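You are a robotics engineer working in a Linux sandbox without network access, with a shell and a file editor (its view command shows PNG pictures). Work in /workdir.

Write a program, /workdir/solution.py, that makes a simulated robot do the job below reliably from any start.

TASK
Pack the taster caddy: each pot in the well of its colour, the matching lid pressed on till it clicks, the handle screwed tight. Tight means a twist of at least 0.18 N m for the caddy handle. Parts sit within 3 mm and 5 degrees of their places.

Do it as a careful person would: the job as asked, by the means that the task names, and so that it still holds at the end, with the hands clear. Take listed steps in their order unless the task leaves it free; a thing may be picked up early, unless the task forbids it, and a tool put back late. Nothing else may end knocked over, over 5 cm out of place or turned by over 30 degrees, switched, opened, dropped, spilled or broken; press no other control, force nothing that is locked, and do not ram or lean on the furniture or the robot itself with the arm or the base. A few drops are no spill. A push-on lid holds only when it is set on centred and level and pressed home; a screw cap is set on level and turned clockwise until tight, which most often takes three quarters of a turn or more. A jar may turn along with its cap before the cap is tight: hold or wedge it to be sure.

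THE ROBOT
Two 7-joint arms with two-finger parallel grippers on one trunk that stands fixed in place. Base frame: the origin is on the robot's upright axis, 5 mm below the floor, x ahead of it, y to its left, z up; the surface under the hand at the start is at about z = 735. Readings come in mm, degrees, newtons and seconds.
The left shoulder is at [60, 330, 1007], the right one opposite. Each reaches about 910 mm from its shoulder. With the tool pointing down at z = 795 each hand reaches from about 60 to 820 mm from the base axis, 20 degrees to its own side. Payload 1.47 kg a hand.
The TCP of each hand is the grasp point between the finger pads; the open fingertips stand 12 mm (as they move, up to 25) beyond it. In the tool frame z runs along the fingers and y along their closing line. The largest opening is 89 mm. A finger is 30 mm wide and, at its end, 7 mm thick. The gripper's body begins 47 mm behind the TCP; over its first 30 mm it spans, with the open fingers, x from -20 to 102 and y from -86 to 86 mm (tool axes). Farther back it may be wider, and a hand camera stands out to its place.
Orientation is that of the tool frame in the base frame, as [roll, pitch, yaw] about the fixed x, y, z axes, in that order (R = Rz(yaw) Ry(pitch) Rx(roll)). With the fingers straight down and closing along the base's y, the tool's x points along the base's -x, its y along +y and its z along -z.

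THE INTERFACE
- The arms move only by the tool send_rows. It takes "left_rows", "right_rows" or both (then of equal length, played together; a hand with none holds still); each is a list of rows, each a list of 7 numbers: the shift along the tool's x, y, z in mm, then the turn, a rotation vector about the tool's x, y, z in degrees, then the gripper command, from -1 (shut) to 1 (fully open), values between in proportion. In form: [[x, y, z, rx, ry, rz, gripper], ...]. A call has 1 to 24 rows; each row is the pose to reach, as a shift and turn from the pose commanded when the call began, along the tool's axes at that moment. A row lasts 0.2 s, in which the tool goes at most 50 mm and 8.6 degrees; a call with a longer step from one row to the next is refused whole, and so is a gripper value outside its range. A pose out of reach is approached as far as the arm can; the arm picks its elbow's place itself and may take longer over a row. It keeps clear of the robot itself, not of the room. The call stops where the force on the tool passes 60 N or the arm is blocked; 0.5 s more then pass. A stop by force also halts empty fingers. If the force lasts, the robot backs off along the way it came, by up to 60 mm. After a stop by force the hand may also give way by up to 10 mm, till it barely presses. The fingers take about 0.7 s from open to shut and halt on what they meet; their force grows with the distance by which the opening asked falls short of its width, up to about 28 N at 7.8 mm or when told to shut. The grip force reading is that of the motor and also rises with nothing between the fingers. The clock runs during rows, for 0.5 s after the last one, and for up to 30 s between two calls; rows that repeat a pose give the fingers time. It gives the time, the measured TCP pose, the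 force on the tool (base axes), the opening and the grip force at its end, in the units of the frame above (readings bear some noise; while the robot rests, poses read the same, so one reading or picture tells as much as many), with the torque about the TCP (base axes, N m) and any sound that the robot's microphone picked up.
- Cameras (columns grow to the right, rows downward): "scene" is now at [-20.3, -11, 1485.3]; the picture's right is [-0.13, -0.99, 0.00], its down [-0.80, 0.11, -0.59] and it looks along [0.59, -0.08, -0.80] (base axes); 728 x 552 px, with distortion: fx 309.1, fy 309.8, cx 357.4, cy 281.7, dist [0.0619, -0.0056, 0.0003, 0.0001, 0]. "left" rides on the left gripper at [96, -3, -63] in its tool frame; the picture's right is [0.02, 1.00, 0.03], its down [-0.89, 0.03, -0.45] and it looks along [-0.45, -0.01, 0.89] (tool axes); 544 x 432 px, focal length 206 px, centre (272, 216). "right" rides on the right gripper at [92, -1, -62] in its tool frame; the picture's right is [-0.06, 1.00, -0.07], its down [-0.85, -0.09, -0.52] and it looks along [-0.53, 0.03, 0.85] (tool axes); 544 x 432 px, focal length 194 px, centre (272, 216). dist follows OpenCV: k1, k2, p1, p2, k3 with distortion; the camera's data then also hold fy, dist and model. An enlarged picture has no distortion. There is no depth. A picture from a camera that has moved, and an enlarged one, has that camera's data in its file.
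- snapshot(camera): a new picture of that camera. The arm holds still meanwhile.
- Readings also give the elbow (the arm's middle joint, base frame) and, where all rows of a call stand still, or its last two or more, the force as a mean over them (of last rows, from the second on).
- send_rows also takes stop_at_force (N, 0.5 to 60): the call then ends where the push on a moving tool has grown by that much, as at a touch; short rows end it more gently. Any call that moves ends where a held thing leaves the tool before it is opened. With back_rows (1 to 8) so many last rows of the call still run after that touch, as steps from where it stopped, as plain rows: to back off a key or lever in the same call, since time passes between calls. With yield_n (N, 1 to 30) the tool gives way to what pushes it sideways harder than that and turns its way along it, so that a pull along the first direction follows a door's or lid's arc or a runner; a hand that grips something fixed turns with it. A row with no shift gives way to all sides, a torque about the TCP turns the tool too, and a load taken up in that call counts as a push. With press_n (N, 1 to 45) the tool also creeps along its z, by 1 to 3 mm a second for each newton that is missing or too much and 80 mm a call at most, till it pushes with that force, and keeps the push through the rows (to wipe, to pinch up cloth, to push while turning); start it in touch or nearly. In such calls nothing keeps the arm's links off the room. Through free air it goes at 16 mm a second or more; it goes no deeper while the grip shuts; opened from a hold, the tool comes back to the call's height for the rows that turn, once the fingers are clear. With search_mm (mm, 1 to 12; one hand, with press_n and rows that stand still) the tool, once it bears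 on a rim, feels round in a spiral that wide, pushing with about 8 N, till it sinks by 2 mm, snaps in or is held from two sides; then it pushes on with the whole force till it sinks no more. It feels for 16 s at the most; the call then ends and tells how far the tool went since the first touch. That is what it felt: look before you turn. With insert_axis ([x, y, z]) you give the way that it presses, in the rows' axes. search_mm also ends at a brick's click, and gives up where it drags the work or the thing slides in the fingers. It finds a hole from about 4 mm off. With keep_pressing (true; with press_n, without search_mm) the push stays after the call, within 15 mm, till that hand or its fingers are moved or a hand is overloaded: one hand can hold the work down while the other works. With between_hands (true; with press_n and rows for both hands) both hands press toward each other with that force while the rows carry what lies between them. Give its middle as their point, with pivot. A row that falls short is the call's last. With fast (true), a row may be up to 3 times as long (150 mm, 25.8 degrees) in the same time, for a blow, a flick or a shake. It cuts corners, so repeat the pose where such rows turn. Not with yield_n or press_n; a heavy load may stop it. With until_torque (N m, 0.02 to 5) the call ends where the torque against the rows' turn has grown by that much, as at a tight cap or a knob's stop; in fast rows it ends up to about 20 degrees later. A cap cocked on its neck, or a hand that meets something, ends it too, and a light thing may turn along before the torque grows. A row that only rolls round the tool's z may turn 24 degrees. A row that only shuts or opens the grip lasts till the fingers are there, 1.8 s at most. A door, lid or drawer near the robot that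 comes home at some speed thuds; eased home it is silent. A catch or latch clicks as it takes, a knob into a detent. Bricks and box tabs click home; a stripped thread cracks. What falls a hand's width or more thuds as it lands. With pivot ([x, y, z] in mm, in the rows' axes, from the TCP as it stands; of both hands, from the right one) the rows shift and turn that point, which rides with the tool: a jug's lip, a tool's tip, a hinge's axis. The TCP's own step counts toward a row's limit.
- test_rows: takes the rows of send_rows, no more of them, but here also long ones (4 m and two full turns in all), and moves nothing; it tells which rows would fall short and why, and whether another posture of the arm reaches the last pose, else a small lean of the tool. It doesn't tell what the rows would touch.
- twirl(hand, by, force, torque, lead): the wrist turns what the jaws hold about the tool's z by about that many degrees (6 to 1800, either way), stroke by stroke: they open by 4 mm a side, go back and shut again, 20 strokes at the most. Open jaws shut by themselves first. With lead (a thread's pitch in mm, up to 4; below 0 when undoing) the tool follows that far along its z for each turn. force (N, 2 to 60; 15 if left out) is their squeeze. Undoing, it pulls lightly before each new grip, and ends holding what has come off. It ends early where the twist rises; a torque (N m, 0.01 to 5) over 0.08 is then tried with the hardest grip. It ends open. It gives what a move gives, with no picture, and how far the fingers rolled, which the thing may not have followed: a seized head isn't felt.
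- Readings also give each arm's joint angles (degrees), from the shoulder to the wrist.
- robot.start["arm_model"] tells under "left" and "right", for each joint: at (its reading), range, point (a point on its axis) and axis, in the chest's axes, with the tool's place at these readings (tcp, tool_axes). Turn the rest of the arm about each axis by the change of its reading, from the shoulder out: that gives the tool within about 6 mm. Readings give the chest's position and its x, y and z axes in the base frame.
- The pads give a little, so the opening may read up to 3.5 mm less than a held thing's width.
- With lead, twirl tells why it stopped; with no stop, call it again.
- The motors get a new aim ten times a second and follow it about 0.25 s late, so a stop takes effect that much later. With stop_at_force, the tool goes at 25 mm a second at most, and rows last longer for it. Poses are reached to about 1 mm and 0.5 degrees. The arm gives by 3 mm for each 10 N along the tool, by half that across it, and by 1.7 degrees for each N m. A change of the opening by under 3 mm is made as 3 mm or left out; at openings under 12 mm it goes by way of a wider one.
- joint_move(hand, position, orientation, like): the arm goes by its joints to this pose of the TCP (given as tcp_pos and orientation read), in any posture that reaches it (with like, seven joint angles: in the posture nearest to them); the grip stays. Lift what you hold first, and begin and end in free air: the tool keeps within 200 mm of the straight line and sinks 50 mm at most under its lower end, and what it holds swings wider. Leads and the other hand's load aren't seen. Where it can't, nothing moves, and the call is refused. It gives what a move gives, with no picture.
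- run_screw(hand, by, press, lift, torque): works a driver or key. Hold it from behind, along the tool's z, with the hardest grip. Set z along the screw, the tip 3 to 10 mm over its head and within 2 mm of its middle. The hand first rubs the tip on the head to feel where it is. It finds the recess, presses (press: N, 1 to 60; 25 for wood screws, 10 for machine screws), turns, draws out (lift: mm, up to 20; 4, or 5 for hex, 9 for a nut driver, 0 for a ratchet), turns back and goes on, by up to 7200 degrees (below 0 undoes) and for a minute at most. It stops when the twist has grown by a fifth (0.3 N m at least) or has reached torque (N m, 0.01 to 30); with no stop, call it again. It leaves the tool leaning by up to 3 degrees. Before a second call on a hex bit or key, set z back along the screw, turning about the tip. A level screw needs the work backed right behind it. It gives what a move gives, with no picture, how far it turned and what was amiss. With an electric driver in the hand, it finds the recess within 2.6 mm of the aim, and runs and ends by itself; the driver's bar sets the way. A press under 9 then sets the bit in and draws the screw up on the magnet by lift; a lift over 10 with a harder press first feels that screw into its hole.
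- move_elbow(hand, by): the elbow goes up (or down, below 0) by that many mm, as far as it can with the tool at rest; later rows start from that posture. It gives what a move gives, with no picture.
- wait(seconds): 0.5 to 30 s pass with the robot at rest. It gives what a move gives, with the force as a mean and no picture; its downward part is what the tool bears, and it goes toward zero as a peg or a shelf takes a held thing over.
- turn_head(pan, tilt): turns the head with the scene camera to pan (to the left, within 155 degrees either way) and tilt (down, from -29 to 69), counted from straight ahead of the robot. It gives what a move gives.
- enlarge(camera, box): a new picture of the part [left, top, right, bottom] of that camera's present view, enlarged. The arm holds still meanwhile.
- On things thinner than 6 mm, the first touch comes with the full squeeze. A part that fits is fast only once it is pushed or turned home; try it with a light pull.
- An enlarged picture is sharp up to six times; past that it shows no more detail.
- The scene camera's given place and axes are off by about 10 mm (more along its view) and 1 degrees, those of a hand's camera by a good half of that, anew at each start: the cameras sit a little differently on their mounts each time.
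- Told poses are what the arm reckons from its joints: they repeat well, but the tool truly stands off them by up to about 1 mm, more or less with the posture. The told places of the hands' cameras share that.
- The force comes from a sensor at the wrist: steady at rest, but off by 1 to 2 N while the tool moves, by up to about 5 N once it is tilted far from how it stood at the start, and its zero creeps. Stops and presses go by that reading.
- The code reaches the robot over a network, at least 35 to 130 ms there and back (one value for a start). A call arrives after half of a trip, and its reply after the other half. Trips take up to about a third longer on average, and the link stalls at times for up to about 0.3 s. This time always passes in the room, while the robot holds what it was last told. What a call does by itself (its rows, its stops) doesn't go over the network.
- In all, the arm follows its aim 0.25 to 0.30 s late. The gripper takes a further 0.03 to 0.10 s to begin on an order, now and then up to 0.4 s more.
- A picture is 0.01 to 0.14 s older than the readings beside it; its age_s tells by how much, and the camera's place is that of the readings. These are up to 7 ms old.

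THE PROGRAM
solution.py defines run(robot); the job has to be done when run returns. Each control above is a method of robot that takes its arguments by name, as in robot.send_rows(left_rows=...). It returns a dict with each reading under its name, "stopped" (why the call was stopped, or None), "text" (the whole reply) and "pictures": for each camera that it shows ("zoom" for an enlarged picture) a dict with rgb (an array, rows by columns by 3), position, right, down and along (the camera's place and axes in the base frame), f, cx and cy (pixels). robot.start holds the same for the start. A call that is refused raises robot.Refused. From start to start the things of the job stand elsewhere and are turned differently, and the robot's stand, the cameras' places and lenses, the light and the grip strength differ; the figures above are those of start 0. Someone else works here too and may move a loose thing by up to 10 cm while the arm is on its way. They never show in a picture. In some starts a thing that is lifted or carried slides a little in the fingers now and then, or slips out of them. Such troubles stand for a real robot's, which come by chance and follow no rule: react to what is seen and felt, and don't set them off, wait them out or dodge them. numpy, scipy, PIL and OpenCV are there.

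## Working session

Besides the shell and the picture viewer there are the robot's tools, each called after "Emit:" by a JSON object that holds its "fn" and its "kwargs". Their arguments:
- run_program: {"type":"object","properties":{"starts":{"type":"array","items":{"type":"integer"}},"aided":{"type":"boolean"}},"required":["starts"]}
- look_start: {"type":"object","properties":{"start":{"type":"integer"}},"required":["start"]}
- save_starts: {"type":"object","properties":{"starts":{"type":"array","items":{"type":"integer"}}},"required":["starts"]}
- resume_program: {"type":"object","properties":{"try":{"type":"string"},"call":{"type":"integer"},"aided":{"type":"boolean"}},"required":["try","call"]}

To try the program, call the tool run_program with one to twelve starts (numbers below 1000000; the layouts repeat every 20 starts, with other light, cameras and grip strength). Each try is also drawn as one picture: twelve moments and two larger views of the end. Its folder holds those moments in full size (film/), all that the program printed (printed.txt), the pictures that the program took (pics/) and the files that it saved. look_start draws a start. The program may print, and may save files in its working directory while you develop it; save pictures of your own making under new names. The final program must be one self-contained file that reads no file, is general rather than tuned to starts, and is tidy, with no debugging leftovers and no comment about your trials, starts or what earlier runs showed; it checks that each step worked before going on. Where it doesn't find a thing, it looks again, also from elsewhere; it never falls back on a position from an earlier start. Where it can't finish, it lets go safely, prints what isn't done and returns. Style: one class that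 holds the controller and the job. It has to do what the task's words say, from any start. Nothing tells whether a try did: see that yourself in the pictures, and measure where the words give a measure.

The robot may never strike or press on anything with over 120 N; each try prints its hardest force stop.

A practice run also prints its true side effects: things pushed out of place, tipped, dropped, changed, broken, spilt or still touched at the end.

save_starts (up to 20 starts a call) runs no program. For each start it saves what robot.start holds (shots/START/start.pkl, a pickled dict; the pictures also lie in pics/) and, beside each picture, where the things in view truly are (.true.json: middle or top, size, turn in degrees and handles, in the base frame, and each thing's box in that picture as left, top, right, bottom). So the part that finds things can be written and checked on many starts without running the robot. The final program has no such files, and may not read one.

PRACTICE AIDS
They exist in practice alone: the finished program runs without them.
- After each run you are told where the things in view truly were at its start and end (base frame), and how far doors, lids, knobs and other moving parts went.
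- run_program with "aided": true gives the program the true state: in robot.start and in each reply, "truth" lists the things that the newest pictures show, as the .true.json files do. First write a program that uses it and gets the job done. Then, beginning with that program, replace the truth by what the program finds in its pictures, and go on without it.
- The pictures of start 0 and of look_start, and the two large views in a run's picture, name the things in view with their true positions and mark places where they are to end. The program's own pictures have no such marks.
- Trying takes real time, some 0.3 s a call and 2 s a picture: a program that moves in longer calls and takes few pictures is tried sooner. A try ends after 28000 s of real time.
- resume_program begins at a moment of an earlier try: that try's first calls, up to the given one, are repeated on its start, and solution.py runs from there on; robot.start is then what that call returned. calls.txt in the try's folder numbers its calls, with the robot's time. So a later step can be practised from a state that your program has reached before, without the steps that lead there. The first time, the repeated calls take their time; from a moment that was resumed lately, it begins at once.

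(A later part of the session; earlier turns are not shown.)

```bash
            turning = [(middle - back * AHEAD, axes) for axes in (start[1], pose[1]) if back]
            stops = [(np.r_[place[:2], max(start[0][2] + 15, pose[0][2]) + lift], axes)
                     for place, axes in [start, *turning, pose]]
            way = [p for a, b in zip(stops, stops[1:]) for p in straight_way(hand, a, b, 15)]
            things, ground = self.gaps(way, balls, name_of(self.held))
            ease = min(posture(hand, *stop)[1] for stop in stops)
            routes.append((min(things.min() - 16, ground.min() - 10, ease + 5, 0), stops))
            if routes[-1][0] == 0:
                break
        stops = max(routes, key=lambda route: route[0])[1]
        self.move(hand, stops[0], step=10, within=5)
        for stop in stops[1:]:
            self.move(hand, stop, step=25, within=5)
        return stops[-1]

E
cat > src/40_look.py <<'E'
    # ------------------------------------------------------------------ looking

    def enlarged(self, camera, view, points):
        """An enlarged picture of the part of a camera's view that holds some points."""
        pixels = project(view, points)
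        low = np.clip(pixels.min(0), 0, view.size - 60)
        box = np.r_[low, np.clip(pixels.max(0), low + 60, view.size)].astype(int).tolist()
        view = picture_view(self.robot.enlarge(camera=camera, box=box)["pictures"]["zoom"])
        return corrected(view, self.camera_error.get(camera, np.zeros(6)))

    def look(self, hand, things, margin):
        """A hand camera's view of some things, taken once the arm has come to rest."""
        self.note(self.robot.wait(seconds=0.5))
        (place, axes), mount = self.pose(hand), self.mounts[hand]
        points = np.vstack([hull(item) + margin * shift for item in things for shift in (AHEAD, -AHEAD, LEFT, -LEFT)])
        view = self.enlarged(hand, moved(mount, eye=place + axes @ mount.eye, axes=axes @ mount.axes), points)
        width = self.state[hand + "_width"]
        view.screens = [(place + axes @ [x, side * (width / 2 + 7), finger_length(width) - 39], axes[:, 2], 40, 9)
                        for x in (-9, 9) for side in (-1, 1)]
        return view

    def look_from(self, hand, item, margin, roll, distance=220, forward=28, aside=0, lean=0):
        """Go to where a hand's camera has a thing at a distance and in a direction, and look at it.

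        roll is the wrist's last joint, roughly; lean tips the hand sideways."""
        outward, side = bearing(item.place - SHOULDER[hand]), SIDE[hand]
        sight = turn(AHEAD, aside) @ turn(LEFT, -forward) @ UP
        balls, choices = hand_balls(self.opening[hand]), []
        for out, more in product(range(-10, 60, 5), (0, 20, -20, 45, -45, 90, -90)):
            axes = leaning(outward, out) @ leaning(outward + 90 * side, lean) @ pointing_down(
                outward + 180 + side * (roll + more))
            pose = item.place - axes @ (self.mounts[hand].eye + distance * sight), axes
            pose = raised(pose, max(self.level + SAFE_HEIGHT - lowest(pose, balls), 0))
            lack = min(posture(hand, *pose)[1] - 6, self.gaps([pose], balls)[0][0] - 24, 0)
            choices.append((10 * lack - abs(out) - abs(more) / 2, pose))
        self.bring(hand, max(choices, key=lambda choice: choice[0])[1])
        return self.look(hand, [item], margin)

    def overview(self):
        """Enlarged pictures of the whole work from the head, with the arms out of sight."""
        self.park(SIDE)
        if not self.scene:
            self.note(self.robot.turn_head(pan=0, tilt=52))
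            self.scene = picture_view(self.robot.snapshot(camera="scene")["pictures"]["scene"])
        return [self.enlarged("scene", self.scene, [650, y, self.level] + CORNERS * [420, 260, 0])
                for y in (370, -370, 0)]

    def calibrate(self, hand):
        """Measure the caddy and the error of a hand's camera on each other. The first hand to
        do it also finds the size of the kit, and the height of the work by touch."""
        first = not self.camera_error
        views = [self.look_from(hand, self.caddy, 45 if first else 12, -150, 230, 15, 25)]
        caddy = self.caddy
        if first:
            guesses = [moved(caddy, scale=caddy.scale * size) for size in np.arange(0.88, 1.14, 0.04)]
            seen = best_first([fit(guess, views, (8, 5, 3, 2), (30, 30, 0, 2, 2, 5, 10))
                               for guess in peaks(guesses, views, (66, 66), 6, 5)])[0]
            caddy = moved(caddy, place=seen.place, scale=(seen.scale + caddy.scale) / 2)
        views += [self.look_from(hand, caddy, 20 if first else 12, *stance) for stance in CALIBRATION_STANCES]
        freedom = np.array((30, 30, 10, 0, 0, 10, 4) if first else (1, 1, 0.3, 0, 0, 0.2, 0))
        caddy = calibrate_on(caddy, views, freedom)
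        self.check_fit(caddy, views)
        if first:
            self.caddy, self.level = caddy, caddy.place[2] - CADDY_HEIGHT * caddy.scale
            caddy = moved(caddy, place=np.r_[caddy.place[:2], self.touch_caddy(hand)])
            caddy = calibrate_on(caddy, views, freedom * [1, 1, 0.02, 0, 0, 1, 0.5])
            self.check_fit(caddy, views)
            self.caddy, self.level = caddy, caddy.place[2] - CADDY_HEIGHT * caddy.scale
        self.camera_error[hand] = caddy.camera_error
        self.wells, self.palette[hand] = read_rings(caddy, [corrected(view, caddy.camera_error) for view in views])

    def check_fit(self, caddy, views):
        if min(match(caddy, [corrected(view, caddy.camera_error)], others=())[0] for view in views) < 0.55:
            raise RuntimeError("the caddy isn't in the same place in all views")

    def touch_caddy(self, hand):
        """The height of the caddy's top, felt with the fingertips between two wells."""
        caddy = self.caddy
        spots = [caddy.place + caddy.scale * caddy.axes @ heading(yaw) * 66 for yaw in range(0, 360, 90)]
        pose = self.poise(hand, min(spots, key=lambda spot: np.linalg.norm(spot - SHOULDER[hand])), 12)
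        touched = self.feel(hand, raised(pose, -11), force=2.5, step=1.0)
        height = lowest(self.pose(hand), hand_balls(self.state[hand + "_width"]))
        self.rise(hand)
        self.set_opening(hand, FULL_OPENING)
        if not touched or abs(height - caddy.place[2]) > 8:
            raise RuntimeError("the caddy's top wasn't felt where it was seen")
        return height

    def poise(self, hand, spot, above):
        """Hold the shut fingertips above a spot. Gives the pose in which they would touch it."""
        balls, choices = hand_balls(SHUT_OPENING), []
        for tilt, yaw in product((0, 10, -10, 20, -20, 30, 40), range(0, 360, 15)):
            axes = pointing_down(yaw) @ turn(LEFT, tilt)
            pose = spot - axes @ [-15 * np.sign(tilt), 0, finger_length(SHUT_OPENING)], axes
            joints, ease = posture(hand, *raised(pose, 30))
            gap = self.gaps([raised(pose, 12)], balls)[0][0]
            roll = abs(joints[6] - self.state[hand + "_joint angles"][6])
            choices.append((3 * min(ease, 10) + 5 * min(gap, 10) - abs(tilt) - roll / 30, pose))
        pose = max(choices, key=lambda choice: choice[0])[1]
        self.rise(hand)
        self.set_opening(hand, SHUT_OPENING)
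        self.bring(hand, raised(pose, max(self.level + SAFE_HEIGHT - spot[2], 24)))
        self.move(hand, raised(pose, above), step=12, within=1.5)
        return pose

    def get_bearings(self):
        """Find the caddy and the leaflet, and calibrate all three cameras on the caddy."""
        self.camera_error, self.level = {}, ROUGH_LEVEL
        plan = plan_view(self.overview(), self.level)
        caddy = find_caddy([plan], self.level)
        if caddy.score < 0.55:
            raise RuntimeError("the caddy isn't in sight")
        self.caddy = caddy
        self.see_leaflet(plan)
        for hand in sorted(SIDE, key=lambda hand: np.linalg.norm(caddy.place - SHOULDER[hand])):
            self.calibrate(hand)
        views = self.overview()
        seen, eye = find_caddy([plan_view(views, self.level)], self.level), views[0].eye
        shift = self.caddy.place - eye - (seen.place - eye) * self.caddy.scale / seen.scale
        error = np.r_[shift @ views[0].axes, 0, 0, 0]
        fitted = fit(self.caddy, [corrected(view, error) for view in views], (6, 4, 2, 1.5),
                     (0,) * 7 + SCENE_CAMERA_DOUBT)
        if fitted.score < 0.55 or angle(seen.place - eye, caddy.place - eye) > 0.3:
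            raise RuntimeError("the caddy has moved")
        self.camera_error["scene"] = error + fitted.camera_error
        views = [corrected(view, self.camera_error["scene"]) for view in views]
        self.palette["scene"] = read_rings(self.caddy, views)[1]
        return views

    def see_leaflet(self, plan):
        leaflet = find_leaflet(plan, self.level, self.caddy)
        self.leaflet = leaflet if leaflet.score > 0.06 else self.leaflet

    def seat(self, part):
        """A part as it is to end."""
        corner = self.wells.get(part.colour, np.zeros(3))
        local = WELL_PITCH * corner + SHAPES[part.kind]["seat"] * UP
        return moved(part, place=self.caddy.place + self.caddy.scale * self.caddy.axes @ local, axes=np.eye(3))

    def follow_caddy(self, views, others):
        """Find the caddy anew in some views, and with it what is packed. Tells whether it was seen."""
        caddy = relocate_caddy(self.caddy, views, 8, others)
        if caddy.score < CADDY_SCORE:
            caddy = relocate_caddy(self.caddy, views, 130, [self.parts[name_of(self.held)]] if self.held else (), 42)
            if caddy.score < CADDY_SCORE - 0.03 * min(len(self.packed), 4):
                return False
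        self.caddy = caddy
        self.parts.update({name: self.seat(self.parts[name]) for name in self.packed})
        return True

    def survey(self, views=None):
        """Find all loose parts from the head, and with the hands' cameras where that leaves a doubt."""
        plan = plan_view(views or self.overview(), self.level)
        self.follow_caddy([plan], [self.parts[name] for name in self.packed])
        self.see_leaflet(plan)
        self.parts = {name: self.parts[name] for name in self.packed}
        self.search(plan, "scene", (grid(400, 600, 200)[1:] + [480, 0, 0]).reshape(-1, 3))
        self.boards = find_boards(plan, self.level, self.caddy, self.parts.values(), self.palette["scene"])
        for hand, ahead, aside, roll in SEARCH_STANCES:
            if self.doubtful():
                spot = np.r_[self.caddy.place[:2] + [ahead, aside * SIDE[hand]], self.level]
                view = self.look_from(hand, moved(self.caddy, place=spot), 130, roll, 340, 15)
                self.search(view, hand, spot + 100 * CORNERS)

    def doubtful(self):
        """The parts that are still to be found for certain."""
        return [part for part in kit(self.caddy.scale) if name_of(part) not in self.packed
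                and getattr(self.parts.get(name_of(part)), "rating", 0) < SURE_RATING]

    def search(self, view, camera, spots):
        """Look for the doubtful parts in a view, round some spots."""
        wanted, doubtful = [], self.doubtful()
        for part in doubtful:
            fallen = name_of(part) in self.fallen
            levels = [self.level + 6] + [self.caddy.place[2] + up * part.scale for up in (0, 40) if fallen]
            ways = (True, False) if part.kind == "handle" or fallen and part.kind == "pot" else (False,)
            wanted += [resting(part, level, lying) for level in levels for lying in ways]

        def allowed(guess):
            foot = np.r_[guess.place[:2], self.level]
            on_caddy = distance_to(self.caddy, foot) < 5
            before = not self.leaflet or distance_to_leaflet(self.leaflet, foot) > 0
            return before and on_caddy == (guess.level > self.level + 10)

        sure = [part for name, part in self.parts.items() if name not in map(name_of, doubtful)]
        for part in find_parts(wanted, sure, view, spots, self.palette[camera], allowed):
            if part.rating > getattr(self.parts.get(name_of(part)), "rating", 0):
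                self.parts[name_of(part)] = part

    def beside(self, part):
        return [other for name, other in self.parts.items() if name != name_of(part)]

    def recognise(self, hand, part, views, half):
        """Measure a part in close views. Gives None unless the latest view shows it."""
        others, wide = self.beside(part), name_of(part) in self.fallen
        found = pin_down(part, views, half, others, 36 if wide else 12, 16.0 if wide else 4.0)
        latest = moved(found, score=match(found, views[-1:], others=others)[0])
        found = moved(found, rating=rated(latest, views, self.palette[hand], others).rating)
        if found.rating < LEAST_RATING:
            return None
        if angle(found.axes[:, 2], UP) < 3.5:
            found.axes = np.eye(3)
        self.parts[name_of(part)] = found
        return found

    def check_hold(self, view):
        """Measure how the held part sits in the fingers now."""
        held, pose = self.held, self.pose(self.held.hand)
        guesses = [from_frame(moved(held, axes=turn(LEFT, tilt) @ held.axes, place=held.grip.anchor + turn(LEFT, tilt)
                                    @ (held.place - held.grip.anchor)), pose) for tilt in range(-18, 19, 3)]
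        shifts = grid(14, 14, 2).reshape(-1, 3) @ pose[1].T[[0, 2, 1]]
        for guess in guesses:
            scores = match(guess, [view], shifts, 1.0, ())
            guess.place, guess.score = guess.place + shifts[scores.argmax()], scores.max()
        expected = from_frame(held, pose)
        stayed = fit(expected, [view], (2, 1.5, 1, 1), (1, 1, 0.15, 0.1, 0.1, 0))
        slid = best_first([fit(guess, [view], (3, 2, 1.2, 1), (8, 1, 8, 1, 10, 0))
                           for guess in [expected] + best_first(guesses)[:4]])[0]
        found = slid if slid.score > stayed.score + 0.1 else stayed
        self.held, self.parts[name_of(held)] = in_frame(found, pose), found

E
cat > src/50_plan.py <<'E'
    # ------------------------------------------------------------------ picking and placing

    def stances(self, hand, part, grip, lift):
        """The ways to have a grip round a part, best first, each with its merit and its margin."""
        options = []
        for spun in spins(part, grip):
            pose = holding(spun, grip)
            joints, ease = posture(hand, *pose)
            if ease > 0:
                ease = min(ease, posture(hand, *raised(pose, lift))[1] + 3)
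                options += [SimpleNamespace(part=spun, pose=pose, roll=joints[6], ease=ease)] * (ease > 0)
        if not options:
            return []
        balls = np.vstack([hand_balls(grip.opening), hand_balls(grip.width)])
        things, ground = (gap.reshape(-1, 3).min(1) for gap in self.gaps(
            [raised(option.pose, by) for option in options for by in (0, 15, 35)], balls, name_of(part)))
        for option, gap, height in zip(options, things, ground):
            option.margin = min(gap - 1, 3 * height)
            option.merit = min(gap, 8) + min(gap, 20) / 6 + min(option.ease, 25) / 8 + 8 * min(option.margin, 0)
        return sorted(options, key=lambda option: -option.merit)

    def plan(self, part, goals, hands=SIDE):
        """The best hand, grip and stances for taking a part to one of some goals, or None."""
        plans, name = [], name_of(part)
        for hand, grip in product(hands, grips_for(part, not is_lying(goals[0]))):
            if plans and 29 - grip.cost < max(plan.merit for plan in plans):
                continue
            picks = self.stances(hand, part, grip, 80)
            places = [stance for goal in goals if picks for stance in self.stances(hand, goal, grip, 60)]
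            roll = self.state[hand + "_joint angles"][6]
            for pick, place in product(picks, places):
                effort = abs(pick.roll - place.roll) / 90 + (1.5 if hand in self.parked else abs(pick.roll - roll) / 150)
                plans.append(SimpleNamespace(name=name, hand=hand, grip=grip, pick=pick, place=place, goals=goals,
                                             merit=pick.merit + place.merit - grip.cost - effort,
                                             margin=min(pick.margin, place.margin)))
        return max(plans, key=lambda plan: plan.merit, default=None)

    def measure(self, plan, views, half):
        """Measure a plan's part and its near neighbours in close views, and plan anew."""
        part = self.recognise(plan.hand, self.parts[plan.name], views, half)
        if not part:
            raise RuntimeError(f"the {plan.name} isn't where it was seen")
        for other in self.beside(part):
            if name_of(other) not in self.packed and distance_to(other, hull(part)).min() < 30:
                self.recognise(plan.hand, other, views[:1], 9)
        plan = self.plan(part, plan.goals, [plan.hand])
        if not plan or plan.margin < -4:
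            raise RuntimeError(f"the fingers can't get at the {name_of(part)}")
        return plan

    def hover(self, plan):
        """The pose from which the hand comes down round a part."""
        place, axes = plan.pick.pose
        top = max(self.level + SAFE_HEIGHT, hull(plan.pick.part)[:, 2].max() + 24)
        way = across(UP, axes[:, 1])
        return place + way * (top - lowest(plan.pick.pose, hand_balls(plan.grip.opening))) / way[2], axes

    def pick_up(self, plan):
        """Look at a part from two sides and grip it. Gives the plan as it was carried out."""
        hand, roll = plan.hand, plan.pick.roll
        views = [self.look_from(hand, plan.pick.part, 55, roll - 65 * np.sign(roll + 0.1), 200)]
        plan = self.measure(plan, views, 30)
        self.bring(hand, self.hover(plan))
        self.set_opening(hand, plan.grip.opening)
        views.append(self.look(hand, [plan.pick.part], 20))
        plan = self.measure(plan, views, 9)
        grip, pose = plan.grip, plan.pick.pose
        self.opening[hand] = grip.opening
        self.move(hand, self.hover(plan), within=1.5)
        for _ in range(2):
            touched = self.feel(hand, pose, force=4.5, step=5)
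            if touched or np.linalg.norm(self.pose(hand)[0] - pose[0]) < 0.8:
                break
        if np.linalg.norm(self.pose(hand)[0] - pose[0]) > 3:
            raise RuntimeError(f"the fingers met something on their way to the {plan.name}")
        part = in_frame(plan.pick.part, self.pose(hand))
        if abs(self.set_opening(hand, 0) - grip.width) > 3.5:
            self.set_opening(hand, grip.opening)
            raise RuntimeError(f"the fingers didn't close on the {plan.name}")
        self.held = moved(part, place=part.place * [1, 0, 1], hand=hand, grip=grip)
        return plan

    def aim(self, goal):
        """The tool's pose, near its present turn, that has the held part at a goal."""
        axes = self.pose(self.held.hand)[1]
        axes = swing(axes @ self.held.axes[:, 2], goal.axes[:, 2]) @ axes
        return goal.place - axes @ self.held.place, axes

    def line_up(self, plan, above):
        """Bring the held part over its seat, by looking at it and at the caddy in the same picture."""
        hand = plan.hand
        self.carry(raised(plan.place.pose, above + 12))
        for _ in range(4):
            part = from_frame(self.held, self.pose(hand))
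            view = self.look(hand, [part, self.caddy], 8)
            self.check_hold(view)
            others = list(self.parts.values())
            if not self.follow_caddy([view], others) and not self.follow_caddy([self.look(hand, [self.caddy], 130)], others):
                raise RuntimeError("the caddy isn't where it was")
            pose, here = raised(self.aim(self.seat(part)), above), self.pose(hand)
            off = pose[0] - here[0]
            if np.linalg.norm(off[:2]) > 8:
                self.carry(raised(pose, 12))
                continue
            self.move(hand, pose, step=10, within=0.6)
            if -off[2] < 20:
                return raised(pose, -above)
        raise RuntimeError(f"the {plan.name} doesn't stay over its seat")

    def release(self):
        """Take the load off the held part and open the fingers."""
        held, hand = self.held, self.held.hand
        self.parts[name_of(held)] = from_frame(held, self.pose(hand))
        self.unload(hand)
        self.held = None
        if is_lying(self.parts[name_of(held)]):
            self.set_opening(hand, held.grip.width + 4)
            self.note(self.robot.wait(seconds=2))
        self.set_opening(hand, held.grip.opening)

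    def unload(self, hand):
        """Ease off a downward push, till the hand barely presses."""
        for _ in range(4):
            push = self.state[hand + "_wrist_force"][2] - self.tare
            if push < 4:
                break
            self.send(hand, [raised(self.pose(hand), 0.3 * (push - 2))])

    def set_down(self, plan):
        """Put the held part down at its plan's goal."""
        self.carry(raised(plan.place.pose, 20))
        self.check_hold(self.look(plan.hand, [from_frame(self.held, self.pose(plan.hand))], 15))
        self.tare = self.state[plan.hand + "_wrist_force"][2]
        pose = self.aim(plan.place.part)
        self.move(plan.hand, (np.r_[pose[0][:2], self.pose(plan.hand)[0][2]], pose[1]))
        if self.feel(plan.hand, raised(pose, 8), force=4.5, step=5) or not self.feel(plan.hand, raised(pose, -12), step=1):
            raise RuntimeError(f"there is no room to put down the {plan.name}")
        self.release()
        self.rise(plan.hand)

    def free_places(self, part, lying):
        """A few ways for a part to stand or lie on a board, well away from its edges and from other things."""
        spots = (grid(260, 440, 20) + [*self.caddy.place[:2], self.level + 20]).reshape(-1, 3)
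        room = np.minimum(self.room(spots, name_of(part)), inside_boards(self.boards, spots) + 10)
        reach = np.min([np.linalg.norm(spots - shoulder, axis=1) for shoulder in SHOULDER.values()], axis=0)
        merit = room.clip(None, 100) - np.abs(reach - 560) / 8 - np.linalg.norm(spots - part.place, axis=1) / 20
        chosen = []
        for k in np.argsort(-merit):
            if room[k] > (66 if lying else 40) and all(np.linalg.norm(spots[k] - spot) > 70 for spot in chosen):
                chosen.append(spots[k])
        rest = resting(part, self.level + BOARD_THICKNESS, lying)
        return [moved(rest, place=np.r_[spot[:2], rest.place[2]], axes=turn(UP, yaw) @ rest.axes)
                for spot in chosen[:4] for yaw in (range(0, 360, 20) if lying else [0])]

E
cat > src/60_job.py <<'E'
    # ------------------------------------------------------------------ the job

    def lower_into(self, plan, depth):
        """Set the held part into its seat, where it has to sink by a depth past the first touch."""
        hand = plan.hand
        for attempt in range(3):
            pose = self.line_up(plan, depth + 6)
            self.tare = self.state[hand + "_wrist_force"][2]
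            self.feel(hand, raised(pose, -5), step=1.2)
            if self.pose(hand)[0][2] > pose[0][2] + depth / 2 and attempt:
                self.press(hand, 8, search_mm=4)
            if self.pose(hand)[0][2] < pose[0][2] + depth / 2:
                self.press(hand, 8)
                return
            self.move(hand, raised(self.pose(hand), 15), step=5, within=4)
        raise RuntimeError(f"the {plan.name} doesn't go into its seat")

    def pack_pot(self, plan):
        plan = self.pick_up(plan)
        self.lower_into(plan, WELL_DEPTH * self.caddy.scale)
        self.release()
        self.rise(plan.hand)

    def pack_lid(self, plan):
        plan = self.pick_up(plan)
        hand, pose = plan.hand, self.line_up(plan, 15)
        self.sounds, self.tare = [], self.state[hand + "_wrist_force"][2]
        if not self.feel(hand, raised(pose, -5), step=1.0):
            raise RuntimeError(f"the {plan.name} met no pot")
        self.press(hand, 14)
        self.release()
        if not self.clicked():
            lid = self.seat(plan.place.part)
            pose = self.poise(hand, lid.place + 6 * lid.scale * UP, 12)
            self.feel(hand, raised(pose, -5), step=1.5)
            for force in (25, 45):
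                if not self.clicked():
                    self.press(hand, force)
            self.unload(hand)
        self.rise(hand)
        if not self.clicked():
            self.fallen.add(plan.name)
            raise RuntimeError(f"the {plan.name} didn't click")

    def clicked(self):
        return any("snap" in sound or "click" in sound for sound in self.sounds)

    def pack_handle(self, plan):
        plan = self.pick_up(plan)
        hand = plan.hand
        self.lower_into(plan, 9.5 * self.caddy.scale)
        self.unload(hand)
        self.held, self.parts["handle"] = None, self.seat(plan.place.part)
        for _ in range(4):
            if self.note(self.robot.twirl(hand=hand, by=720, force=25, lead=1.5, torque=0.12))["stopped"]:
                break
        self.opening[hand] = self.state[hand + "_width"]
        idle = self.note(self.robot.wait(seconds=0.5))[hand + "_ft_torque"][2]
        self.set_opening(hand, 0)
        twist = 0
        for _ in range(14):
            place, axes = self.pose(hand)
            self.send(hand, [(place, axes @ turn(UP, 0.8 * k)) for k in (1, 2, 3, 3)], press_n=12)
            twist = self.state[hand + "_ft_torque"][2] - idle
            if twist > TIGHT:
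                break
        self.unload(hand)
        self.set_opening(hand, plan.grip.opening)
        self.rise(hand)
        if twist < TIGHT:
            raise RuntimeError("the handle didn't come tight")

    def stand_up(self, part):
        """Stand a lying part on its foot, after laying it where the wrist can do that if need be."""
        plan = self.plan(part, self.free_places(part, lying=False))
        if not plan or plan.margin < 3 or plan.pick.ease < 8:
            self.lay_aside(part)
            part = self.parts[name_of(part)]
            plan = self.plan(part, self.free_places(part, lying=False))
        if not plan:
            raise RuntimeError(f"the {name_of(part)} can't be stood up")
        self.set_down(self.pick_up(plan))

    def lay_aside(self, part):
        grip = grips_for(part, True)[0]
        goals = self.free_places(part, lying=True)
        eases = [max((min(stance.ease, 40) + min(stance.margin, 8) for hand in SIDE
                      for stance in self.stances(hand, goal, grip, 80)), default=-50) for goal in goals]
        plan = goals and self.plan(part, [goal for goal, ease in zip(goals, eases) if ease > max(eases) - 12])
        if not plan:
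            raise RuntimeError(f"there is no place to lay the {name_of(part)}")
        self.set_down(self.pick_up(plan))

    def next_step(self):
        """Pack the easiest of the parts whose turn it is: first pots, then lids, then the handle."""
        due = [part for part in kit(self.caddy.scale) if name_of(part) not in self.packed]
        parts = [self.parts[name_of(part)] for part in due if part.kind == due[0].kind and name_of(part) in self.parts]
        if not parts:
            raise RuntimeError(f"the {name_of(due[0])} can't be found")
        if all(map(is_lying, parts)):
            return self.stand_up(parts[0])
        plans = [self.plan(part, [self.seat(part)]) for part in parts if not is_lying(part)]
        plan = max(filter(None, plans), key=lambda plan: plan.merit, default=None)
        if not plan:
            raise RuntimeError(f"the {name_of(parts[0])} is out of reach")
        handle = self.parts.get("handle")
        if handle and plan.name != "handle" and distance_to(handle, hull(plan.pick.part)).min() < 8:
            return self.lay_aside(handle)
        {"pot": self.pack_pot, "lid": self.pack_lid, "handle": self.pack_handle}[due[0].kind](plan)
        self.parts[plan.name] = self.seat(plan.pick.part)
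        self.packed.add(plan.name)

    def let_go(self):
        """Put down what a hand still holds."""
        if self.held:
            hand = self.held.hand
            self.feel(hand, raised(self.pose(hand), -100), step=4)
            self.fallen.add(name_of(self.held))
            self.release()

    def run(self):
        names = [name_of(part) for part in kit(1)]
        for _ in range(SETBACKS):
            try:
                self.let_go()
                self.survey(None if "scene" in self.camera_error else self.get_bearings())
                while len(self.packed) < len(names):
                    self.next_step()
                break
            except (RuntimeError, self.robot.Refused) as trouble:
                print(f"Looking again: {trouble}.")
        self.let_go()
        self.park(SIDE)
        left = [name for name in names if name not in self.packed]
        print("Not done: " + ", ".join(left) + "." if left else "The caddy is packed.")


def run(robot):
    CaddyPacker(robot).run()
E
python3 - <<'E'
s=open('/workdir/src/00_head.py').read()
s=s.replace("FULL_OPENING = 89.0","FULL_OPENING, SHUT_OPENING = 89.0, 14.0")
s=s.replace("score=0.58,","score=0.58, seat=12.0,").replace("score=0.8,","score=0.8, seat=37.0,").replace("score=0.54,","score=0.54, seat=57.2,")
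s=s.replace("LEAST_OUTLINE, LEAST_RATING = 110.0, 0.5","""LEAST_OUTLINE, LEAST_RATING, SURE_RATING, CADDY_SCORE = 110.0, 0.5, 0.72, 0.5
CALIBRATION_STANCES = ((-150, 230, 15, -25), (-80, 300, 25), (-70, 200, 12, -20, -15), (-10, 220, 8, 20, 10))
SEARCH_STANCES = [(hand, *stance) for stance in ((60, 250, 0), (-100, 250, -100), (0, 0, 0), (0, 420, -60)) for hand in SIDE]
TIGHT, SETBACKS = 0.3, 3""")
open('/workdir/src/00_head.py','w').write(s)
s=open('/workdir/src/21_find.py').read()
a=s.index("def resting"); b=s.index("def attitudes")
s=s[:a]+'''def kit(scale):
    """All parts, in the order in which they are packed."""
    return [thing(kind, np.zeros(3), scale, colour=colour) for kind in SHAPES
            for colour in (COLOURS if kind != "handle" else [None])]


def resting(part, level, lying):
    """A part standing or lying on a surface at some level."""
    shape = SHAPES[part.kind]
    height, slope = shape["lying"] if lying else (shape["half"], 90)
    return moved(part, place=(level + part.scale * height) * UP, axes=turn(LEFT, 90 - slope), level=level)


'''+s[b:]
s=s.replace('''    for kind, lying in sorted({(part.kind, is_lying(part)) for part in wanted}):
        alike = [part for part in wanted if (part.kind, is_lying(part)) == (kind, lying)]''','''    for kind, lying, level in sorted({(part.kind, is_lying(part), part.level) for part in wanted}):
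        alike = [part for part in wanted if (part.kind, is_lying(part), part.level) == (kind, lying, level)]''').replace("allowed(guess.place)","allowed(guess)")
open('/workdir/src/21_find.py','w').write(s)
s=open('/workdir/src/00_head.py').read()
s=s.replace("seat=12.0,","seat=12.0, lying=(25, 0),").replace("seat=57.2,","seat=57.2, lying=(16.2, 1.3),")
open('/workdir/src/00_head.py','w').write(s)
s=open('/workdir/src/30_motion.py').read()
s=s.replace("self.held = None\n\n    # ---","self.held, self.tare = None, 0.0\n\n    # ---")
open('/workdir/src/30_motion.py','w').write(s)
s=open('/workdir/src/50_plan.py').read()
s=s.replace("ease=ease)] * (ease > 0)","ease=ease)] * bool(ease > 0)")
open('/workdir/src/50_plan.py','w').write(s)
E
cat > debug.py <<'E'


# ---- development hooks
import time, pickle, traceback
np.set_printoptions(suppress=True, precision=1, linewidth=220)
class Spy:
    def __init__(s, r): s.r=r; s.start=r.start; s.Refused=r.Refused; s.n=0; s.truth={}; s.log={}
    def __getattr__(s, k):
        def f(**a):
            try: o=getattr(s.r,k)(**a)
            except s.r.Refused as e: print('   REFUSED',k,e); raise
            finally: s.n+=1
            if k in('enlarge','snapshot'): s.truth.update({t['name']:t for t in o.get('truth',[])})
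            ex=[l for l in o['text'].splitlines() if l.startswith('heard') or 'out of reach' in l]
            h=a.get('hand') or ('left' if 'left_rows' in a else 'right')
            if o.get('stopped') or ex or 'press_n' in a or k=='twirl': print(f"     [{s.n}] {k} {({x:v for x,v in a.items() if 'rows' not in x and x not in('insert_axis','position','orientation','like')})} p{o[h+'_tcp_pos']} F{o[h+'_wrist_force']} T{o[h+'_ft_torque']} w{o[h+'_width']} q7 {o[h+'_joint angles'][6]}",(o.get('stopped') or '')[:60],ex or '',o.get('fingers rolled',''))
            return o
        return f
def tname(c): return {'pot':f'{c.colour} cracker pot','lid':f'{c.colour} pot lid','handle':'caddy handle','caddy':'taster caddy'}[c.kind]
def show(s,c):
    t=s.robot.truth.get(tname(c))
    return f"{name_of(c)} {c.place} tilt {angle(c.axes[:,2],UP):.1f} sc {c.score:.2f} r {getattr(c,'rating',0):.2f}"+(f" ERR {c.place-t['centre']-(6*c.scale*UP if c.kind=='caddy' else 0)} T{t['tilt']}" if t else '')
def slim(v): return moved(v,rgb=None,tone=None,fields={})
def hook(name,after):
    f=getattr(CaddyPacker,name)
    def g(s,*a,**k):
        s._before=s.held; o=f(s,*a,**k); m=after(s,o,*a)
        if m: print(f"[{s.robot.n}] t{s.state['t']:.0f} {name}:",m)
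        return o
    setattr(CaddyPacker,name,g)
def keep(s,o,*a):
    s.robot.log[s.robot.n]=dict(view=slim(o),truth=dict(s.robot.truth),**{k:(v.copy() if hasattr(v,'copy') else v) for k,v in vars(s).items() if k not in('robot','mounts','scene','state')},state={k:v for k,v in s.state.items() if k not in('pictures','truth')},view_screens=None); s._last=(s.robot.n,o)
def keep2(s,o,*a): s.robot.log[s.robot.n]['view']=slim(o)
hook('enlarged',keep); hook('look',keep2)
hook('calibrate',lambda s,o,h:f"{h} {show(s,s.caddy)} s {s.caddy.scale:.3f}/{s.robot.truth.get('taster caddy',{'size':[0]})['size'][0]/170:.3f} {s.camera_error[h]}")
hook('touch_caddy',lambda s,o,h:f"{o:.1f} seen {s.caddy.place[2]:.1f}")
hook('search',lambda s,o,v,c,sp:c+' '+' '.join(f"{n}:{p.rating:.2f}" for n,p in s.parts.items() if n not in s.packed))
hook('recognise',lambda s,o,h,p,v,hf:f"{len(v)} "+(show(s,o) if o else 'NONE '+name_of(p)))
hook('check_hold',lambda s,o,v:show(s,s.parts[name_of(s.held)])+f" d {s.held.place-s._before.place} {turn_vector(s.held.axes@s._before.axes.T)}")
hook('follow_caddy',lambda s,o,*a:f"{o} "+show(s,s.caddy)+f" yaw {bearing(s.caddy.axes[:,0]):.1f}")
hook('pick_up',lambda s,p,*a:f"{p.name} {p.hand} tilt {turn_vector(pointing_down(0).T@p.grip.axes)[1]:.0f} h {p.grip.height:.1f} open {p.grip.opening:.0f} merit {p.merit:.1f} margin {p.margin:.1f} ease {p.pick.ease:.0f},{p.place.ease:.0f} w {s.state[p.hand+'_width']}/{p.grip.width:.1f}")
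def run(robot):
    r=Spy(robot); t=time.process_time()
    try: CaddyPacker(r).run()
    except Exception: traceback.print_exc(file=__import__('sys').stdout)
    pickle.dump(r.log,open('log.pkl','wb')); print('cpu',round(time.process_time()-t))
E
cat > build.py <<'E'
import sys
from dev import source
open('solution.py','w').write(source()+(open('debug.py').read() if 'dbg' in sys.argv else ''))
E
sed -i "s/s+='\\\\nclass CaddyPacker:/s+='\\\\n\\\\nclass CaddyPacker:/" dev.py; python3 build.py dbg && wc solution.py
```

```text
 1422  8924 74910 solution.py
```

Emit:
{"fn": "run_program", "kwargs": {"starts": [11], "aided": true}}

```text
start 11: the program ran to its end; ended at 222 s after 141 calls; force stops 0; side effects: none; picture: runs/013_start11/film.png
truly, at the start (base frame, mm): taster caddy middle [445.0, -55.0, 747.0], turned -82.0 degrees; red cracker pot middle [644.0, -296.0, 763.0], turned -133.0 degrees; green cracker pot middle [568.0, 156.0, 763.0], turned -151.0 degrees; orange cracker pot middle [516.0, -316.0, 763.0], turned 129.0 degrees; cream cracker pot middle [498.0, 269.0, 763.0], turned -28.0 degrees; red pot lid middle [351.0, 152.0, 740.0], turned -129.0 degrees; green pot lid middle [426.0, -376.0, 740.0], turned 86.0 degrees; orange pot lid middle [479.0, -215.0, 740.0], turned 32.0 degrees; cream pot lid middle [478.0, 113.0, 740.0], turned 1.0 degrees; caddy handle middle [425.0, -254.0, 751.0], turned 91.0 degrees; caddy parts board middle [459.0, 179.0, 730.0], turned -87.0 degrees; caddy parts board middle [506.0, -270.0, 730.0], turned -73.0 degrees; caddy leaflet middle [769.0, -5.0, 858.0], turned -85.0 degrees
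truly, at the end (base frame, mm): taster caddy middle [445.0, -55.0, 747.0], turned -82.0 degrees; red cracker pot middle [489.0, 1.0, 765.0], turned -96.0 degrees; green cracker pot middle [502.0, -98.0, 765.0], turned -176.0 degrees; orange cracker pot middle [516.0, -316.0, 763.0], turned 129.0 degrees; cream cracker pot middle [498.0, 269.0, 763.0], turned -28.0 degrees; red pot lid middle [351.0, 152.0, 740.0], turned -129.0 degrees; green pot lid middle [426.0, -376.0, 740.0], turned 86.0 degrees; orange pot lid middle [479.0, -215.0, 740.0], turned 32.0 degrees; cream pot lid middle [478.0, 113.0, 740.0], turned 1.0 degrees; caddy handle middle [423.0, -254.0, 751.0], turned 171.0 degrees; brown mailer right front ear middle [421.0, -738.0, 727.0], turned to -0.0 degrees (shut 90.0, open 0.0); brown mailer front wall middle [489.0, -636.0, 727.0], turned to 0.0 degrees (shut 90.0, open 0.0); brown mailer right inner wall middle [458.0, -838.0, 727.0], turned to 0.0 degrees (shut 90.0, open 0.0); brown mailer right wall top middle [474.0, -814.0, 727.0], turned to 0.0 degrees (shut 90.0, open 0.0); brown mailer right outer wall middle [491.0, -789.0, 727.0], turned to 0.0 degrees (shut 90.0, open 0.0); brown mailer middle [561.0, -686.0, 727.0], turned -124.0 degrees
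truly, parts that move: brown mailer right front ear turns from 90 (shut) to 0 (open) degrees: -0 at the start, -0 to -0 on the way, -0 at the end; brown mailer front wall turns from 90 (shut) to 0 (open) degrees: 0 at the start, 0 to 0 on the way, 0 at the end; brown mailer right inner wall turns from 90 (shut) to 0 (open) degrees: 0 at the start, 0 to 0 on the way, 0 at the end; brown mailer right wall top turns from 90 (shut) to 0 (open) degrees: 0 at the start, 0 to 0 on the way, 0 at the end; brown mailer right outer wall turns from 90 (shut) to 0 (open) degrees: 0 at the start, 0 to 0 on the way, 0 at the end; brown mailer left front ear turns from 90 (shut) to 0 (open) degrees: -0 at the start, -0 to -0 on the way, -0 at the end; brown mailer left inner wall turns from 90 (shut) to 0 (open) degrees: 0 at the start, 0 to 0 on the way, 0 at the end; brown mailer left wall top turns from 90 (shut) to 0 (open) degrees: 0 at the start, 0 to 0 on the way, 0 at the end
.2, 787.7] F[-2.0, -0.8, 6.6] T[0.01, 0.06, -0.02] w51.6 q7 78.5   
[78] t122 recognise: 1 green pot [568.7 156.1 763.4] tilt 0.0 sc 0.62 r 1.07 ERR [0.7 0.1 0.4] T0
[82] t125 recognise: 2 green pot [568.8 156.  763.1] tilt 0.0 sc 0.60 r 1.06 ERR [0.8 0.  0.1] T0
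[85] t131 pick_up: green pot left tilt 0 h 11.5 open 68 merit 27.4 margin 10.9 ease 26,35 w 52.0/52.2
[89] t137 check_hold: green pot [500.8 -97.9 839.4] tilt 0.4 sc 0.53 r 1.06 ERR [-0.2  0.1  0.4] T1 d [-0.2 -0.1  0. ] [ 0. -0.  0.]
[89] t137 follow_caddy: True caddy [445.8 -54.8 753.1] tilt 0.0 sc 0.77 r 0.00 ERR [ 0.8  0.2 -0.2] T0 yaw 7.7
[92] t141 check_hold: green pot [502.2 -98.1 788.8] tilt 0.2 sc 0.54 r 1.06 ERR [ 0.2 -0.1  0.8] T0 d [ 0.1 -0.3  0. ] [ 0. -0.  0.]
[92] t141 follow_caddy: True caddy [446.  -55.  753.1] tilt 0.0 sc 0.70 r 0.00 ERR [ 1.   0.  -0.2] T0 yaw 7.7
     [94] send_rows {'stop_at_force': 3.0} p[502.4, -97.7, 788.2] F[1.0, 0.0, 0.6] T[0.0, 0.18, 0.0] w52.0 q7 -58.5 stopped in row 22 (left hand): the force on the tool changed  
     [95] send_rows {'press_n': 8} p[502.6, -97.9, 788.1] F[-0.6, 1.5, 8.0] T[0.12, 0.35, -0.02] w52.0 q7 -58.7   
[102] t157 recognise: 1 cream pot [497.9 269.8 763.3] tilt 0.0 sc 0.51 r 0.88 ERR [-0.1  0.8  0.3] T0
[105] t160 recognise: 2 cream pot [498.  269.6 763.4] tilt 0.0 sc 0.49 r 0.84 ERR [0.  0.6 0.4] T0
Looking again: the fingers didn't close on the cream pot.
[114] t172 follow_caddy: True caddy [445.7 -55.  753.1] tilt 0.0 sc 0.76 r 0.00 ERR [ 0.7  0.  -0.2] T0 yaw 7.7
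[114] t172 search: scene red lid:1.03 green lid:1.02 orange lid:1.00 orange pot:0.97 cream lid:0.96 handle:0.91 cream pot:0.79
[117] t183 recognise: 1 cream pot [498.1 270.5 761.9] tilt 0.0 sc 0.51 r 0.88 ERR [ 0.1  1.5 -1.1] T0
[120] t187 recognise: 2 cream pot [497.9 270.4 762.1] tilt 0.0 sc 0.47 r 0.76 ERR [-0.1  1.4 -0.9] T0
Looking again: the fingers didn't close on the cream pot.
[129] t197 follow_caddy: True caddy [445.7 -55.  753.1] tilt 0.0 sc 0.77 r 0.00 ERR [ 0.7  0.  -0.2] T0 yaw 7.7
[129] t197 search: scene red lid:1.03 green lid:1.02 orange lid:1.02 cream lid:0.97 orange pot:0.96 handle:0.91 cream pot:0.77
[132] t209 recognise: 1 cream pot [496.  271.  758.7] tilt 0.0 sc 0.48 r 0.82 ERR [-2.   2.  -4.3] T0
[135] t211 recognise: 2 cream pot [496.4 270.5 759.6] tilt 0.0 sc 0.46 r 0.84 ERR [-1.6  1.5 -3.4] T0
Looking again: the fingers didn't close on the cream pot.
Not done: orange pot, cream pot, green lid, red lid, orange lid, cream lid, handle.
cpu 43
```

```bash
cd /workdir && wc -l src/[0-9]*; cut -c1-230 runs/013_start11/printed.txt | head -32; sed -n 104,110p runs/013_start11/calls.txt | cut -c1-250
```

```text
   54 src/00_head.py
   53 src/10_geom.py
  106 src/11_geom2.py
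   71 src/12_arm.py
  143 src/20_vision.py
  167 src/21_find.py
   54 src/22_ground.py
   50 src/23_grips.py
  161 src/30_motion.py
  221 src/40_look.py
  154 src/50_plan.py
  139 src/60_job.py
 1373 total
     [26] send_rows {'stop_at_force': 2.5} p[377.2, -63.8, 778.2] F[-0.2, 0.0, 0.1] T[-0.01, -0.03, 0.0] w13.6 q7 -4.5 stopped in row 14 (right hand): the force on the tool change  
[28] t39 touch_caddy: 753.2 seen 752.5
[28] t39 calibrate: right caddy [445.5 -55.  753.1] tilt 0.0 sc 0.85 r 0.00 ERR [ 0.5  0.  -0.2] T0 s 1.043/1.041 [-0.7  0.7 21.   0.3 -0.6 -0.1]
[44] t61 calibrate: left caddy [445.5 -55.  753.1] tilt 0.0 sc 0.85 r 0.00 ERR [ 0.5  0.  -0.2] T0 s 1.043/1.041 [-1.5  5.3 -5.2 -0.5 -0.1  0.5]
[48] t65 follow_caddy: True caddy [445.5 -55.  753.1] tilt 0.0 sc 0.81 r 0.00 ERR [ 0.5 -0.  -0.2] T0 yaw 7.6
[48] t65 search: scene red lid:1.02 green lid:1.02 orange lid:1.00 orange pot:0.96 cream lid:0.95 green pot:0.94 handle:0.90 red pot:0.86 cream pot:0.84
[51] t82 recognise: 1 red pot [ 644.2 -296.   763.4] tilt 0.0 sc 0.66 r 1.14 ERR [ 0.2 -0.   0.4] T0
[55] t85 recognise: 2 red pot [ 644.3 -295.9  763.6] tilt 0.0 sc 0.64 r 1.09 ERR [0.3 0.1 0.6] T0
[59] t92 pick_up: red pot right tilt 0 h 11.5 open 68 merit 27.3 margin 10.9 ease 31,27 w 51.6/52.2
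[63] t98 check_hold: red pot [487.8   0.4 800.3] tilt 0.1 sc 0.47 r 1.09 ERR [-0.2  0.4  0.3] T0 d [ 0.7 -0.   0. ] [-0. -0.  0.]
[63] t98 follow_caddy: True caddy [445.1 -54.9 753.1] tilt 0.0 sc 0.78 r 0.00 ERR [ 0.1  0.1 -0.2] T0 yaw 7.7
     [68] send_rows {'stop_at_force': 3.0} p[488.8, 1.8, 787.8] F[-0.2, 0.0, 0.1] T[-0.01, -0.08, 0.01] w51.6 q7 78.4 stopped in row 23 (right hand): the force on the tool change  
     [69] send_rows {'press_n': 8} p[488.9, 2.2, 787.7] F[-2.0, -0.8, 6.6] T[0.01, 0.06, -0.02] w51.6 q7 78.5   
[78] t122 recognise: 1 green pot [568.7 156.1 763.4] tilt 0.0 sc 0.62 r 1.07 ERR [0.7 0.1 0.4] T0
[82] t125 recognise: 2 green pot [568.8 156.  763.1] tilt 0.0 sc 0.60 r 1.06 ERR [0.8 0.  0.1] T0
[85] t131 pick_up: green pot left tilt 0 h 11.5 open 68 merit 27.4 margin 10.9 ease 26,35 w 52.0/52.2
[89] t137 check_hold: green pot [500.8 -97.9 839.4] tilt 0.4 sc 0.53 r 1.06 ERR [-0.2  0.1  0.4] T1 d [-0.2 -0.1  0. ] [ 0. -0.  0.]
[89] t137 follow_caddy: True caddy [445.8 -54.8 753.1] tilt 0.0 sc 0.77 r 0.00 ERR [ 0.8  0.2 -0.2] T0 yaw 7.7
[92] t141 check_hold: green pot [502.2 -98.1 788.8] tilt 0.2 sc 0.54 r 1.06 ERR [ 0.2 -0.1  0.8] T0 d [ 0.1 -0.3  0. ] [ 0. -0.  0.]
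[92] t141 follow_caddy: True caddy [446.  -55.  753.1] tilt 0.0 sc 0.70 r 0.00 ERR [ 1.   0.  -0.2] T0 yaw 7.7
     [94] send_rows {'stop_at_force': 3.0} p[502.4, -97.7, 788.2] F[1.0, 0.0, 0.6] T[0.0, 0.18, 0.0] w52.0 q7 -58.5 stopped in row 22 (left hand): the force on the tool changed  
     [95] send_rows {'press_n': 8} p[502.6, -97.9, 788.1] F[-0.6, 1.5, 8.0] T[0.12, 0.35, -0.02] w52.0 q7 -58.7   
[102] t157 recognise: 1 cream pot [497.9 269.8 763.3] tilt 0.0 sc 0.51 r 0.88 ERR [-0.1  0.8  0.3] T0
[105] t160 recognise: 2 cream pot [498.  269.6 763.4] tilt 0.0 sc 0.49 r 0.84 ERR [0.  0.6 0.4] T0
Looking again: the fingers didn't close on the cream pot.
[114] t172 follow_caddy: True caddy [445.7 -55.  753.1] tilt 0.0 sc 0.76 r 0.00 ERR [ 0.7  0.  -0.2] T0 yaw 7.7
[114] t172 search: scene red lid:1.03 green lid:1.02 orange lid:1.00 orange pot:0.97 cream lid:0.96 handle:0.91 cream pot:0.79
[117] t183 recognise: 1 cream pot [498.1 270.5 761.9] tilt 0.0 sc 0.51 r 0.88 ERR [ 0.1  1.5 -1.1] T0
[120] t187 recognise: 2 cream pot [497.9 270.4 762.1] tilt 0.0 sc 0.47 r 0.76 ERR [-0.1  1.4 -0.9] T0
Looking again: the fingers didn't close on the cream pot.
[129] t197 follow_caddy: True caddy [445.7 -55.  753.1] tilt 0.0 sc 0.77 r 0.00 ERR [ 0.7  0.  -0.2] T0 yaw 7.7
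[129] t197 search: scene red lid:1.03 green lid:1.02 orange lid:1.02 cream lid:0.97 orange pot:0.96 handle:0.91 cream pot:0.77
104 159.9 s wait
105 160.0 s enlarge
106 161.3 s send_rows
107 164.1 s send_rows
108 165.9 s send_rows
109 166.9 s send_rows
110 168.4 s send_rows
```

```bash
cd /workdir && sed -n '56,60p;83,86p' runs/013_start11/calls.txt; cat > solution.py <<'E'
def run(robot):
    print(robot.start['text'])
    for g in (-1,-1):
        o=robot.send_rows(left_rows=[[0,0,0,0,0,0,g]]); print(o['t'],o['left_width'],o['left_grasp_force'],o['left_wrist_force'],o['left_tcp_pos'])
    robot.snapshot(camera='left')
E
```

```text
56 86.3 s send_rows
57 89.2 s send_rows
58 90.0 s send_rows
59 91.6 s send_rows
60 93.0 s send_rows
83 126.5 s send_rows
84 129.3 s send_rows
85 131.1 s send_rows
86 133.5 s send_rows
```

Emit:
{"fn": "resume_program", "kwargs": {"try": "runs/013_start11", "call": 108, "aided": true}}

```text
start 11: the program ran to its end; ended at 168 s after 3 calls; force stops 0; side effects: caddy pot cream is still touched; picture: runs/014_start11/film.png
truly, at the start (base frame, mm): taster caddy middle [445.0, -55.0, 747.0], turned -82.0 degrees; red cracker pot middle [644.0, -296.0, 763.0], turned -133.0 degrees; green cracker pot middle [568.0, 156.0, 763.0], turned -151.0 degrees; orange cracker pot middle [516.0, -316.0, 763.0], turned 129.0 degrees; cream cracker pot middle [498.0, 269.0, 763.0], turned -28.0 degrees; red pot lid middle [351.0, 152.0, 740.0], turned -129.0 degrees; green pot lid middle [426.0, -376.0, 740.0], turned 86.0 degrees; orange pot lid middle [479.0, -215.0, 740.0], turned 32.0 degrees; cream pot lid middle [478.0, 113.0, 740.0], turned 1.0 degrees; caddy handle middle [425.0, -254.0, 751.0], turned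 91.0 degrees; caddy parts board middle [459.0, 179.0, 730.0], turned -87.0 degrees; caddy parts board middle [506.0, -270.0, 730.0], turned -73.0 degrees; caddy leaflet middle [769.0, -5.0, 858.0], turned -85.0 degrees
truly, at the end (base frame, mm): taster caddy middle [445.0, -55.0, 747.0], turned -82.0 degrees; red cracker pot middle [489.0, 1.0, 765.0], turned -96.0 degrees; green cracker pot middle [502.0, -98.0, 765.0], turned -176.0 degrees; orange cracker pot middle [516.0, -316.0, 763.0], turned 129.0 degrees; cream cracker pot middle [498.0, 269.0, 763.0], turned -28.0 degrees; red pot lid middle [351.0, 152.0, 740.0], turned -129.0 degrees; green pot lid middle [426.0, -376.0, 740.0], turned 86.0 degrees; orange pot lid middle [479.0, -215.0, 740.0], turned 32.0 degrees; cream pot lid middle [478.0, 113.0, 740.0], turned 1.0 degrees; caddy handle middle [423.0, -254.0, 751.0], turned 171.0 degrees; caddy parts board middle [459.0, 179.0, 730.0], turned -87.0 degrees; brown mailer right front ear middle [421.0, -738.0, 727.0], turned to -0.0 degrees (shut 90.0, open 0.0); caddy leaflet middle [769.0, -5.0, 858.0], turned -85.0 degrees; brown mailer front wall middle [489.0, -636.0, 727.0], turned to 0.0 degrees (shut 90.0, open 0.0); brown mailer right inner wall middle [458.0, -838.0, 727.0], turned to 0.0 degrees (shut 90.0, open 0.0); brown mailer right wall top middle [474.0, -814.0, 727.0], turned to 0.0 degrees (shut 90.0, open 0.0)
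truly, parts that move: brown mailer right front ear turns from 90 (shut) to 0 (open) degrees: -0 at the start, -0 to -0 on the way, -0 at the end; brown mailer front wall turns from 90 (shut) to 0 (open) degrees: 0 at the start, 0 to 0 on the way, 0 at the end; brown mailer right inner wall turns from 90 (shut) to 0 (open) degrees: 0 at the start, 0 to 0 on the way, 0 at the end; brown mailer right wall top turns from 90 (shut) to 0 (open) degrees: 0 at the start, 0 to 0 on the way, 0 at the end; brown mailer right outer wall turns from 90 (shut) to 0 (open) degrees: 0 at the start, 0 to 0 on the way, 0 at the end; brown mailer left front ear turns from 90 (shut) to 0 (open) degrees: -0 at the start, -0 to -0 on the way, -0 at the end; brown mailer left inner wall turns from 90 (shut) to 0 (open) degrees: 0 at the start, 0 to 0 on the way, 0 at the end; brown mailer left wall top turns from 90 (shut) to 0 (open) degrees: 0 at the start, 0 to 0 on the way, 0 at the end
t: 165.9
left_tcp_pos: [497.4, 269.2, 786.1]
left_orientation: [-180.0, 0.0, 0.0]
left_wrist_force: [0.8, 0.2, 1.0]
left_mean force: [0.68, 0.06, 1.0]
left_ft_torque: [0.0, 0.11, 0.01]
left_width: 48.0
left_grasp_force: 24.3
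left_joint angles: [10.0, 13.0, -2.0, 134.7, 0.9, 32.3, 7.2]
left_elbow: [175.1, 312.0, 1280.8]
right_tcp_pos: [250.1, -690.1, 1029.9]
right_orientation: [179.8, 0.0, 9.8]
right_wrist_force: [-0.2, 0.1, 0.1]
right_mean force: [-0.13, 0.06, 0.12]
right_ft_torque: [-0.01, -0.02, 0.0]
right_width: 67.6
right_grasp_force: 0.1
right_joint angles: [-58.5, -14.0, -3.2, 121.2, -0.9, 72.6, -71.2]
right_elbow: [46.9, -314.0, 1303.9]
left joints allow a turn about the tool's z of: [220.0, -210.0]
chest position: [-0.0, -0.3, 1007.1]
chest axes: [[1.0, 0.0, 0.0], [0.0, 1.0, 0.0], [0.0, 0.0, 1.0]]
head pan, tilt: [0.0, 51.9]
166.7 48.0 24.3 [1.1, 0.0, 1.4] [497.5, 269.2, 786.1]
167.6 48.0 24.2 [1.0, -0.1, 1.2] [497.5, 269.2, 786.1]
```

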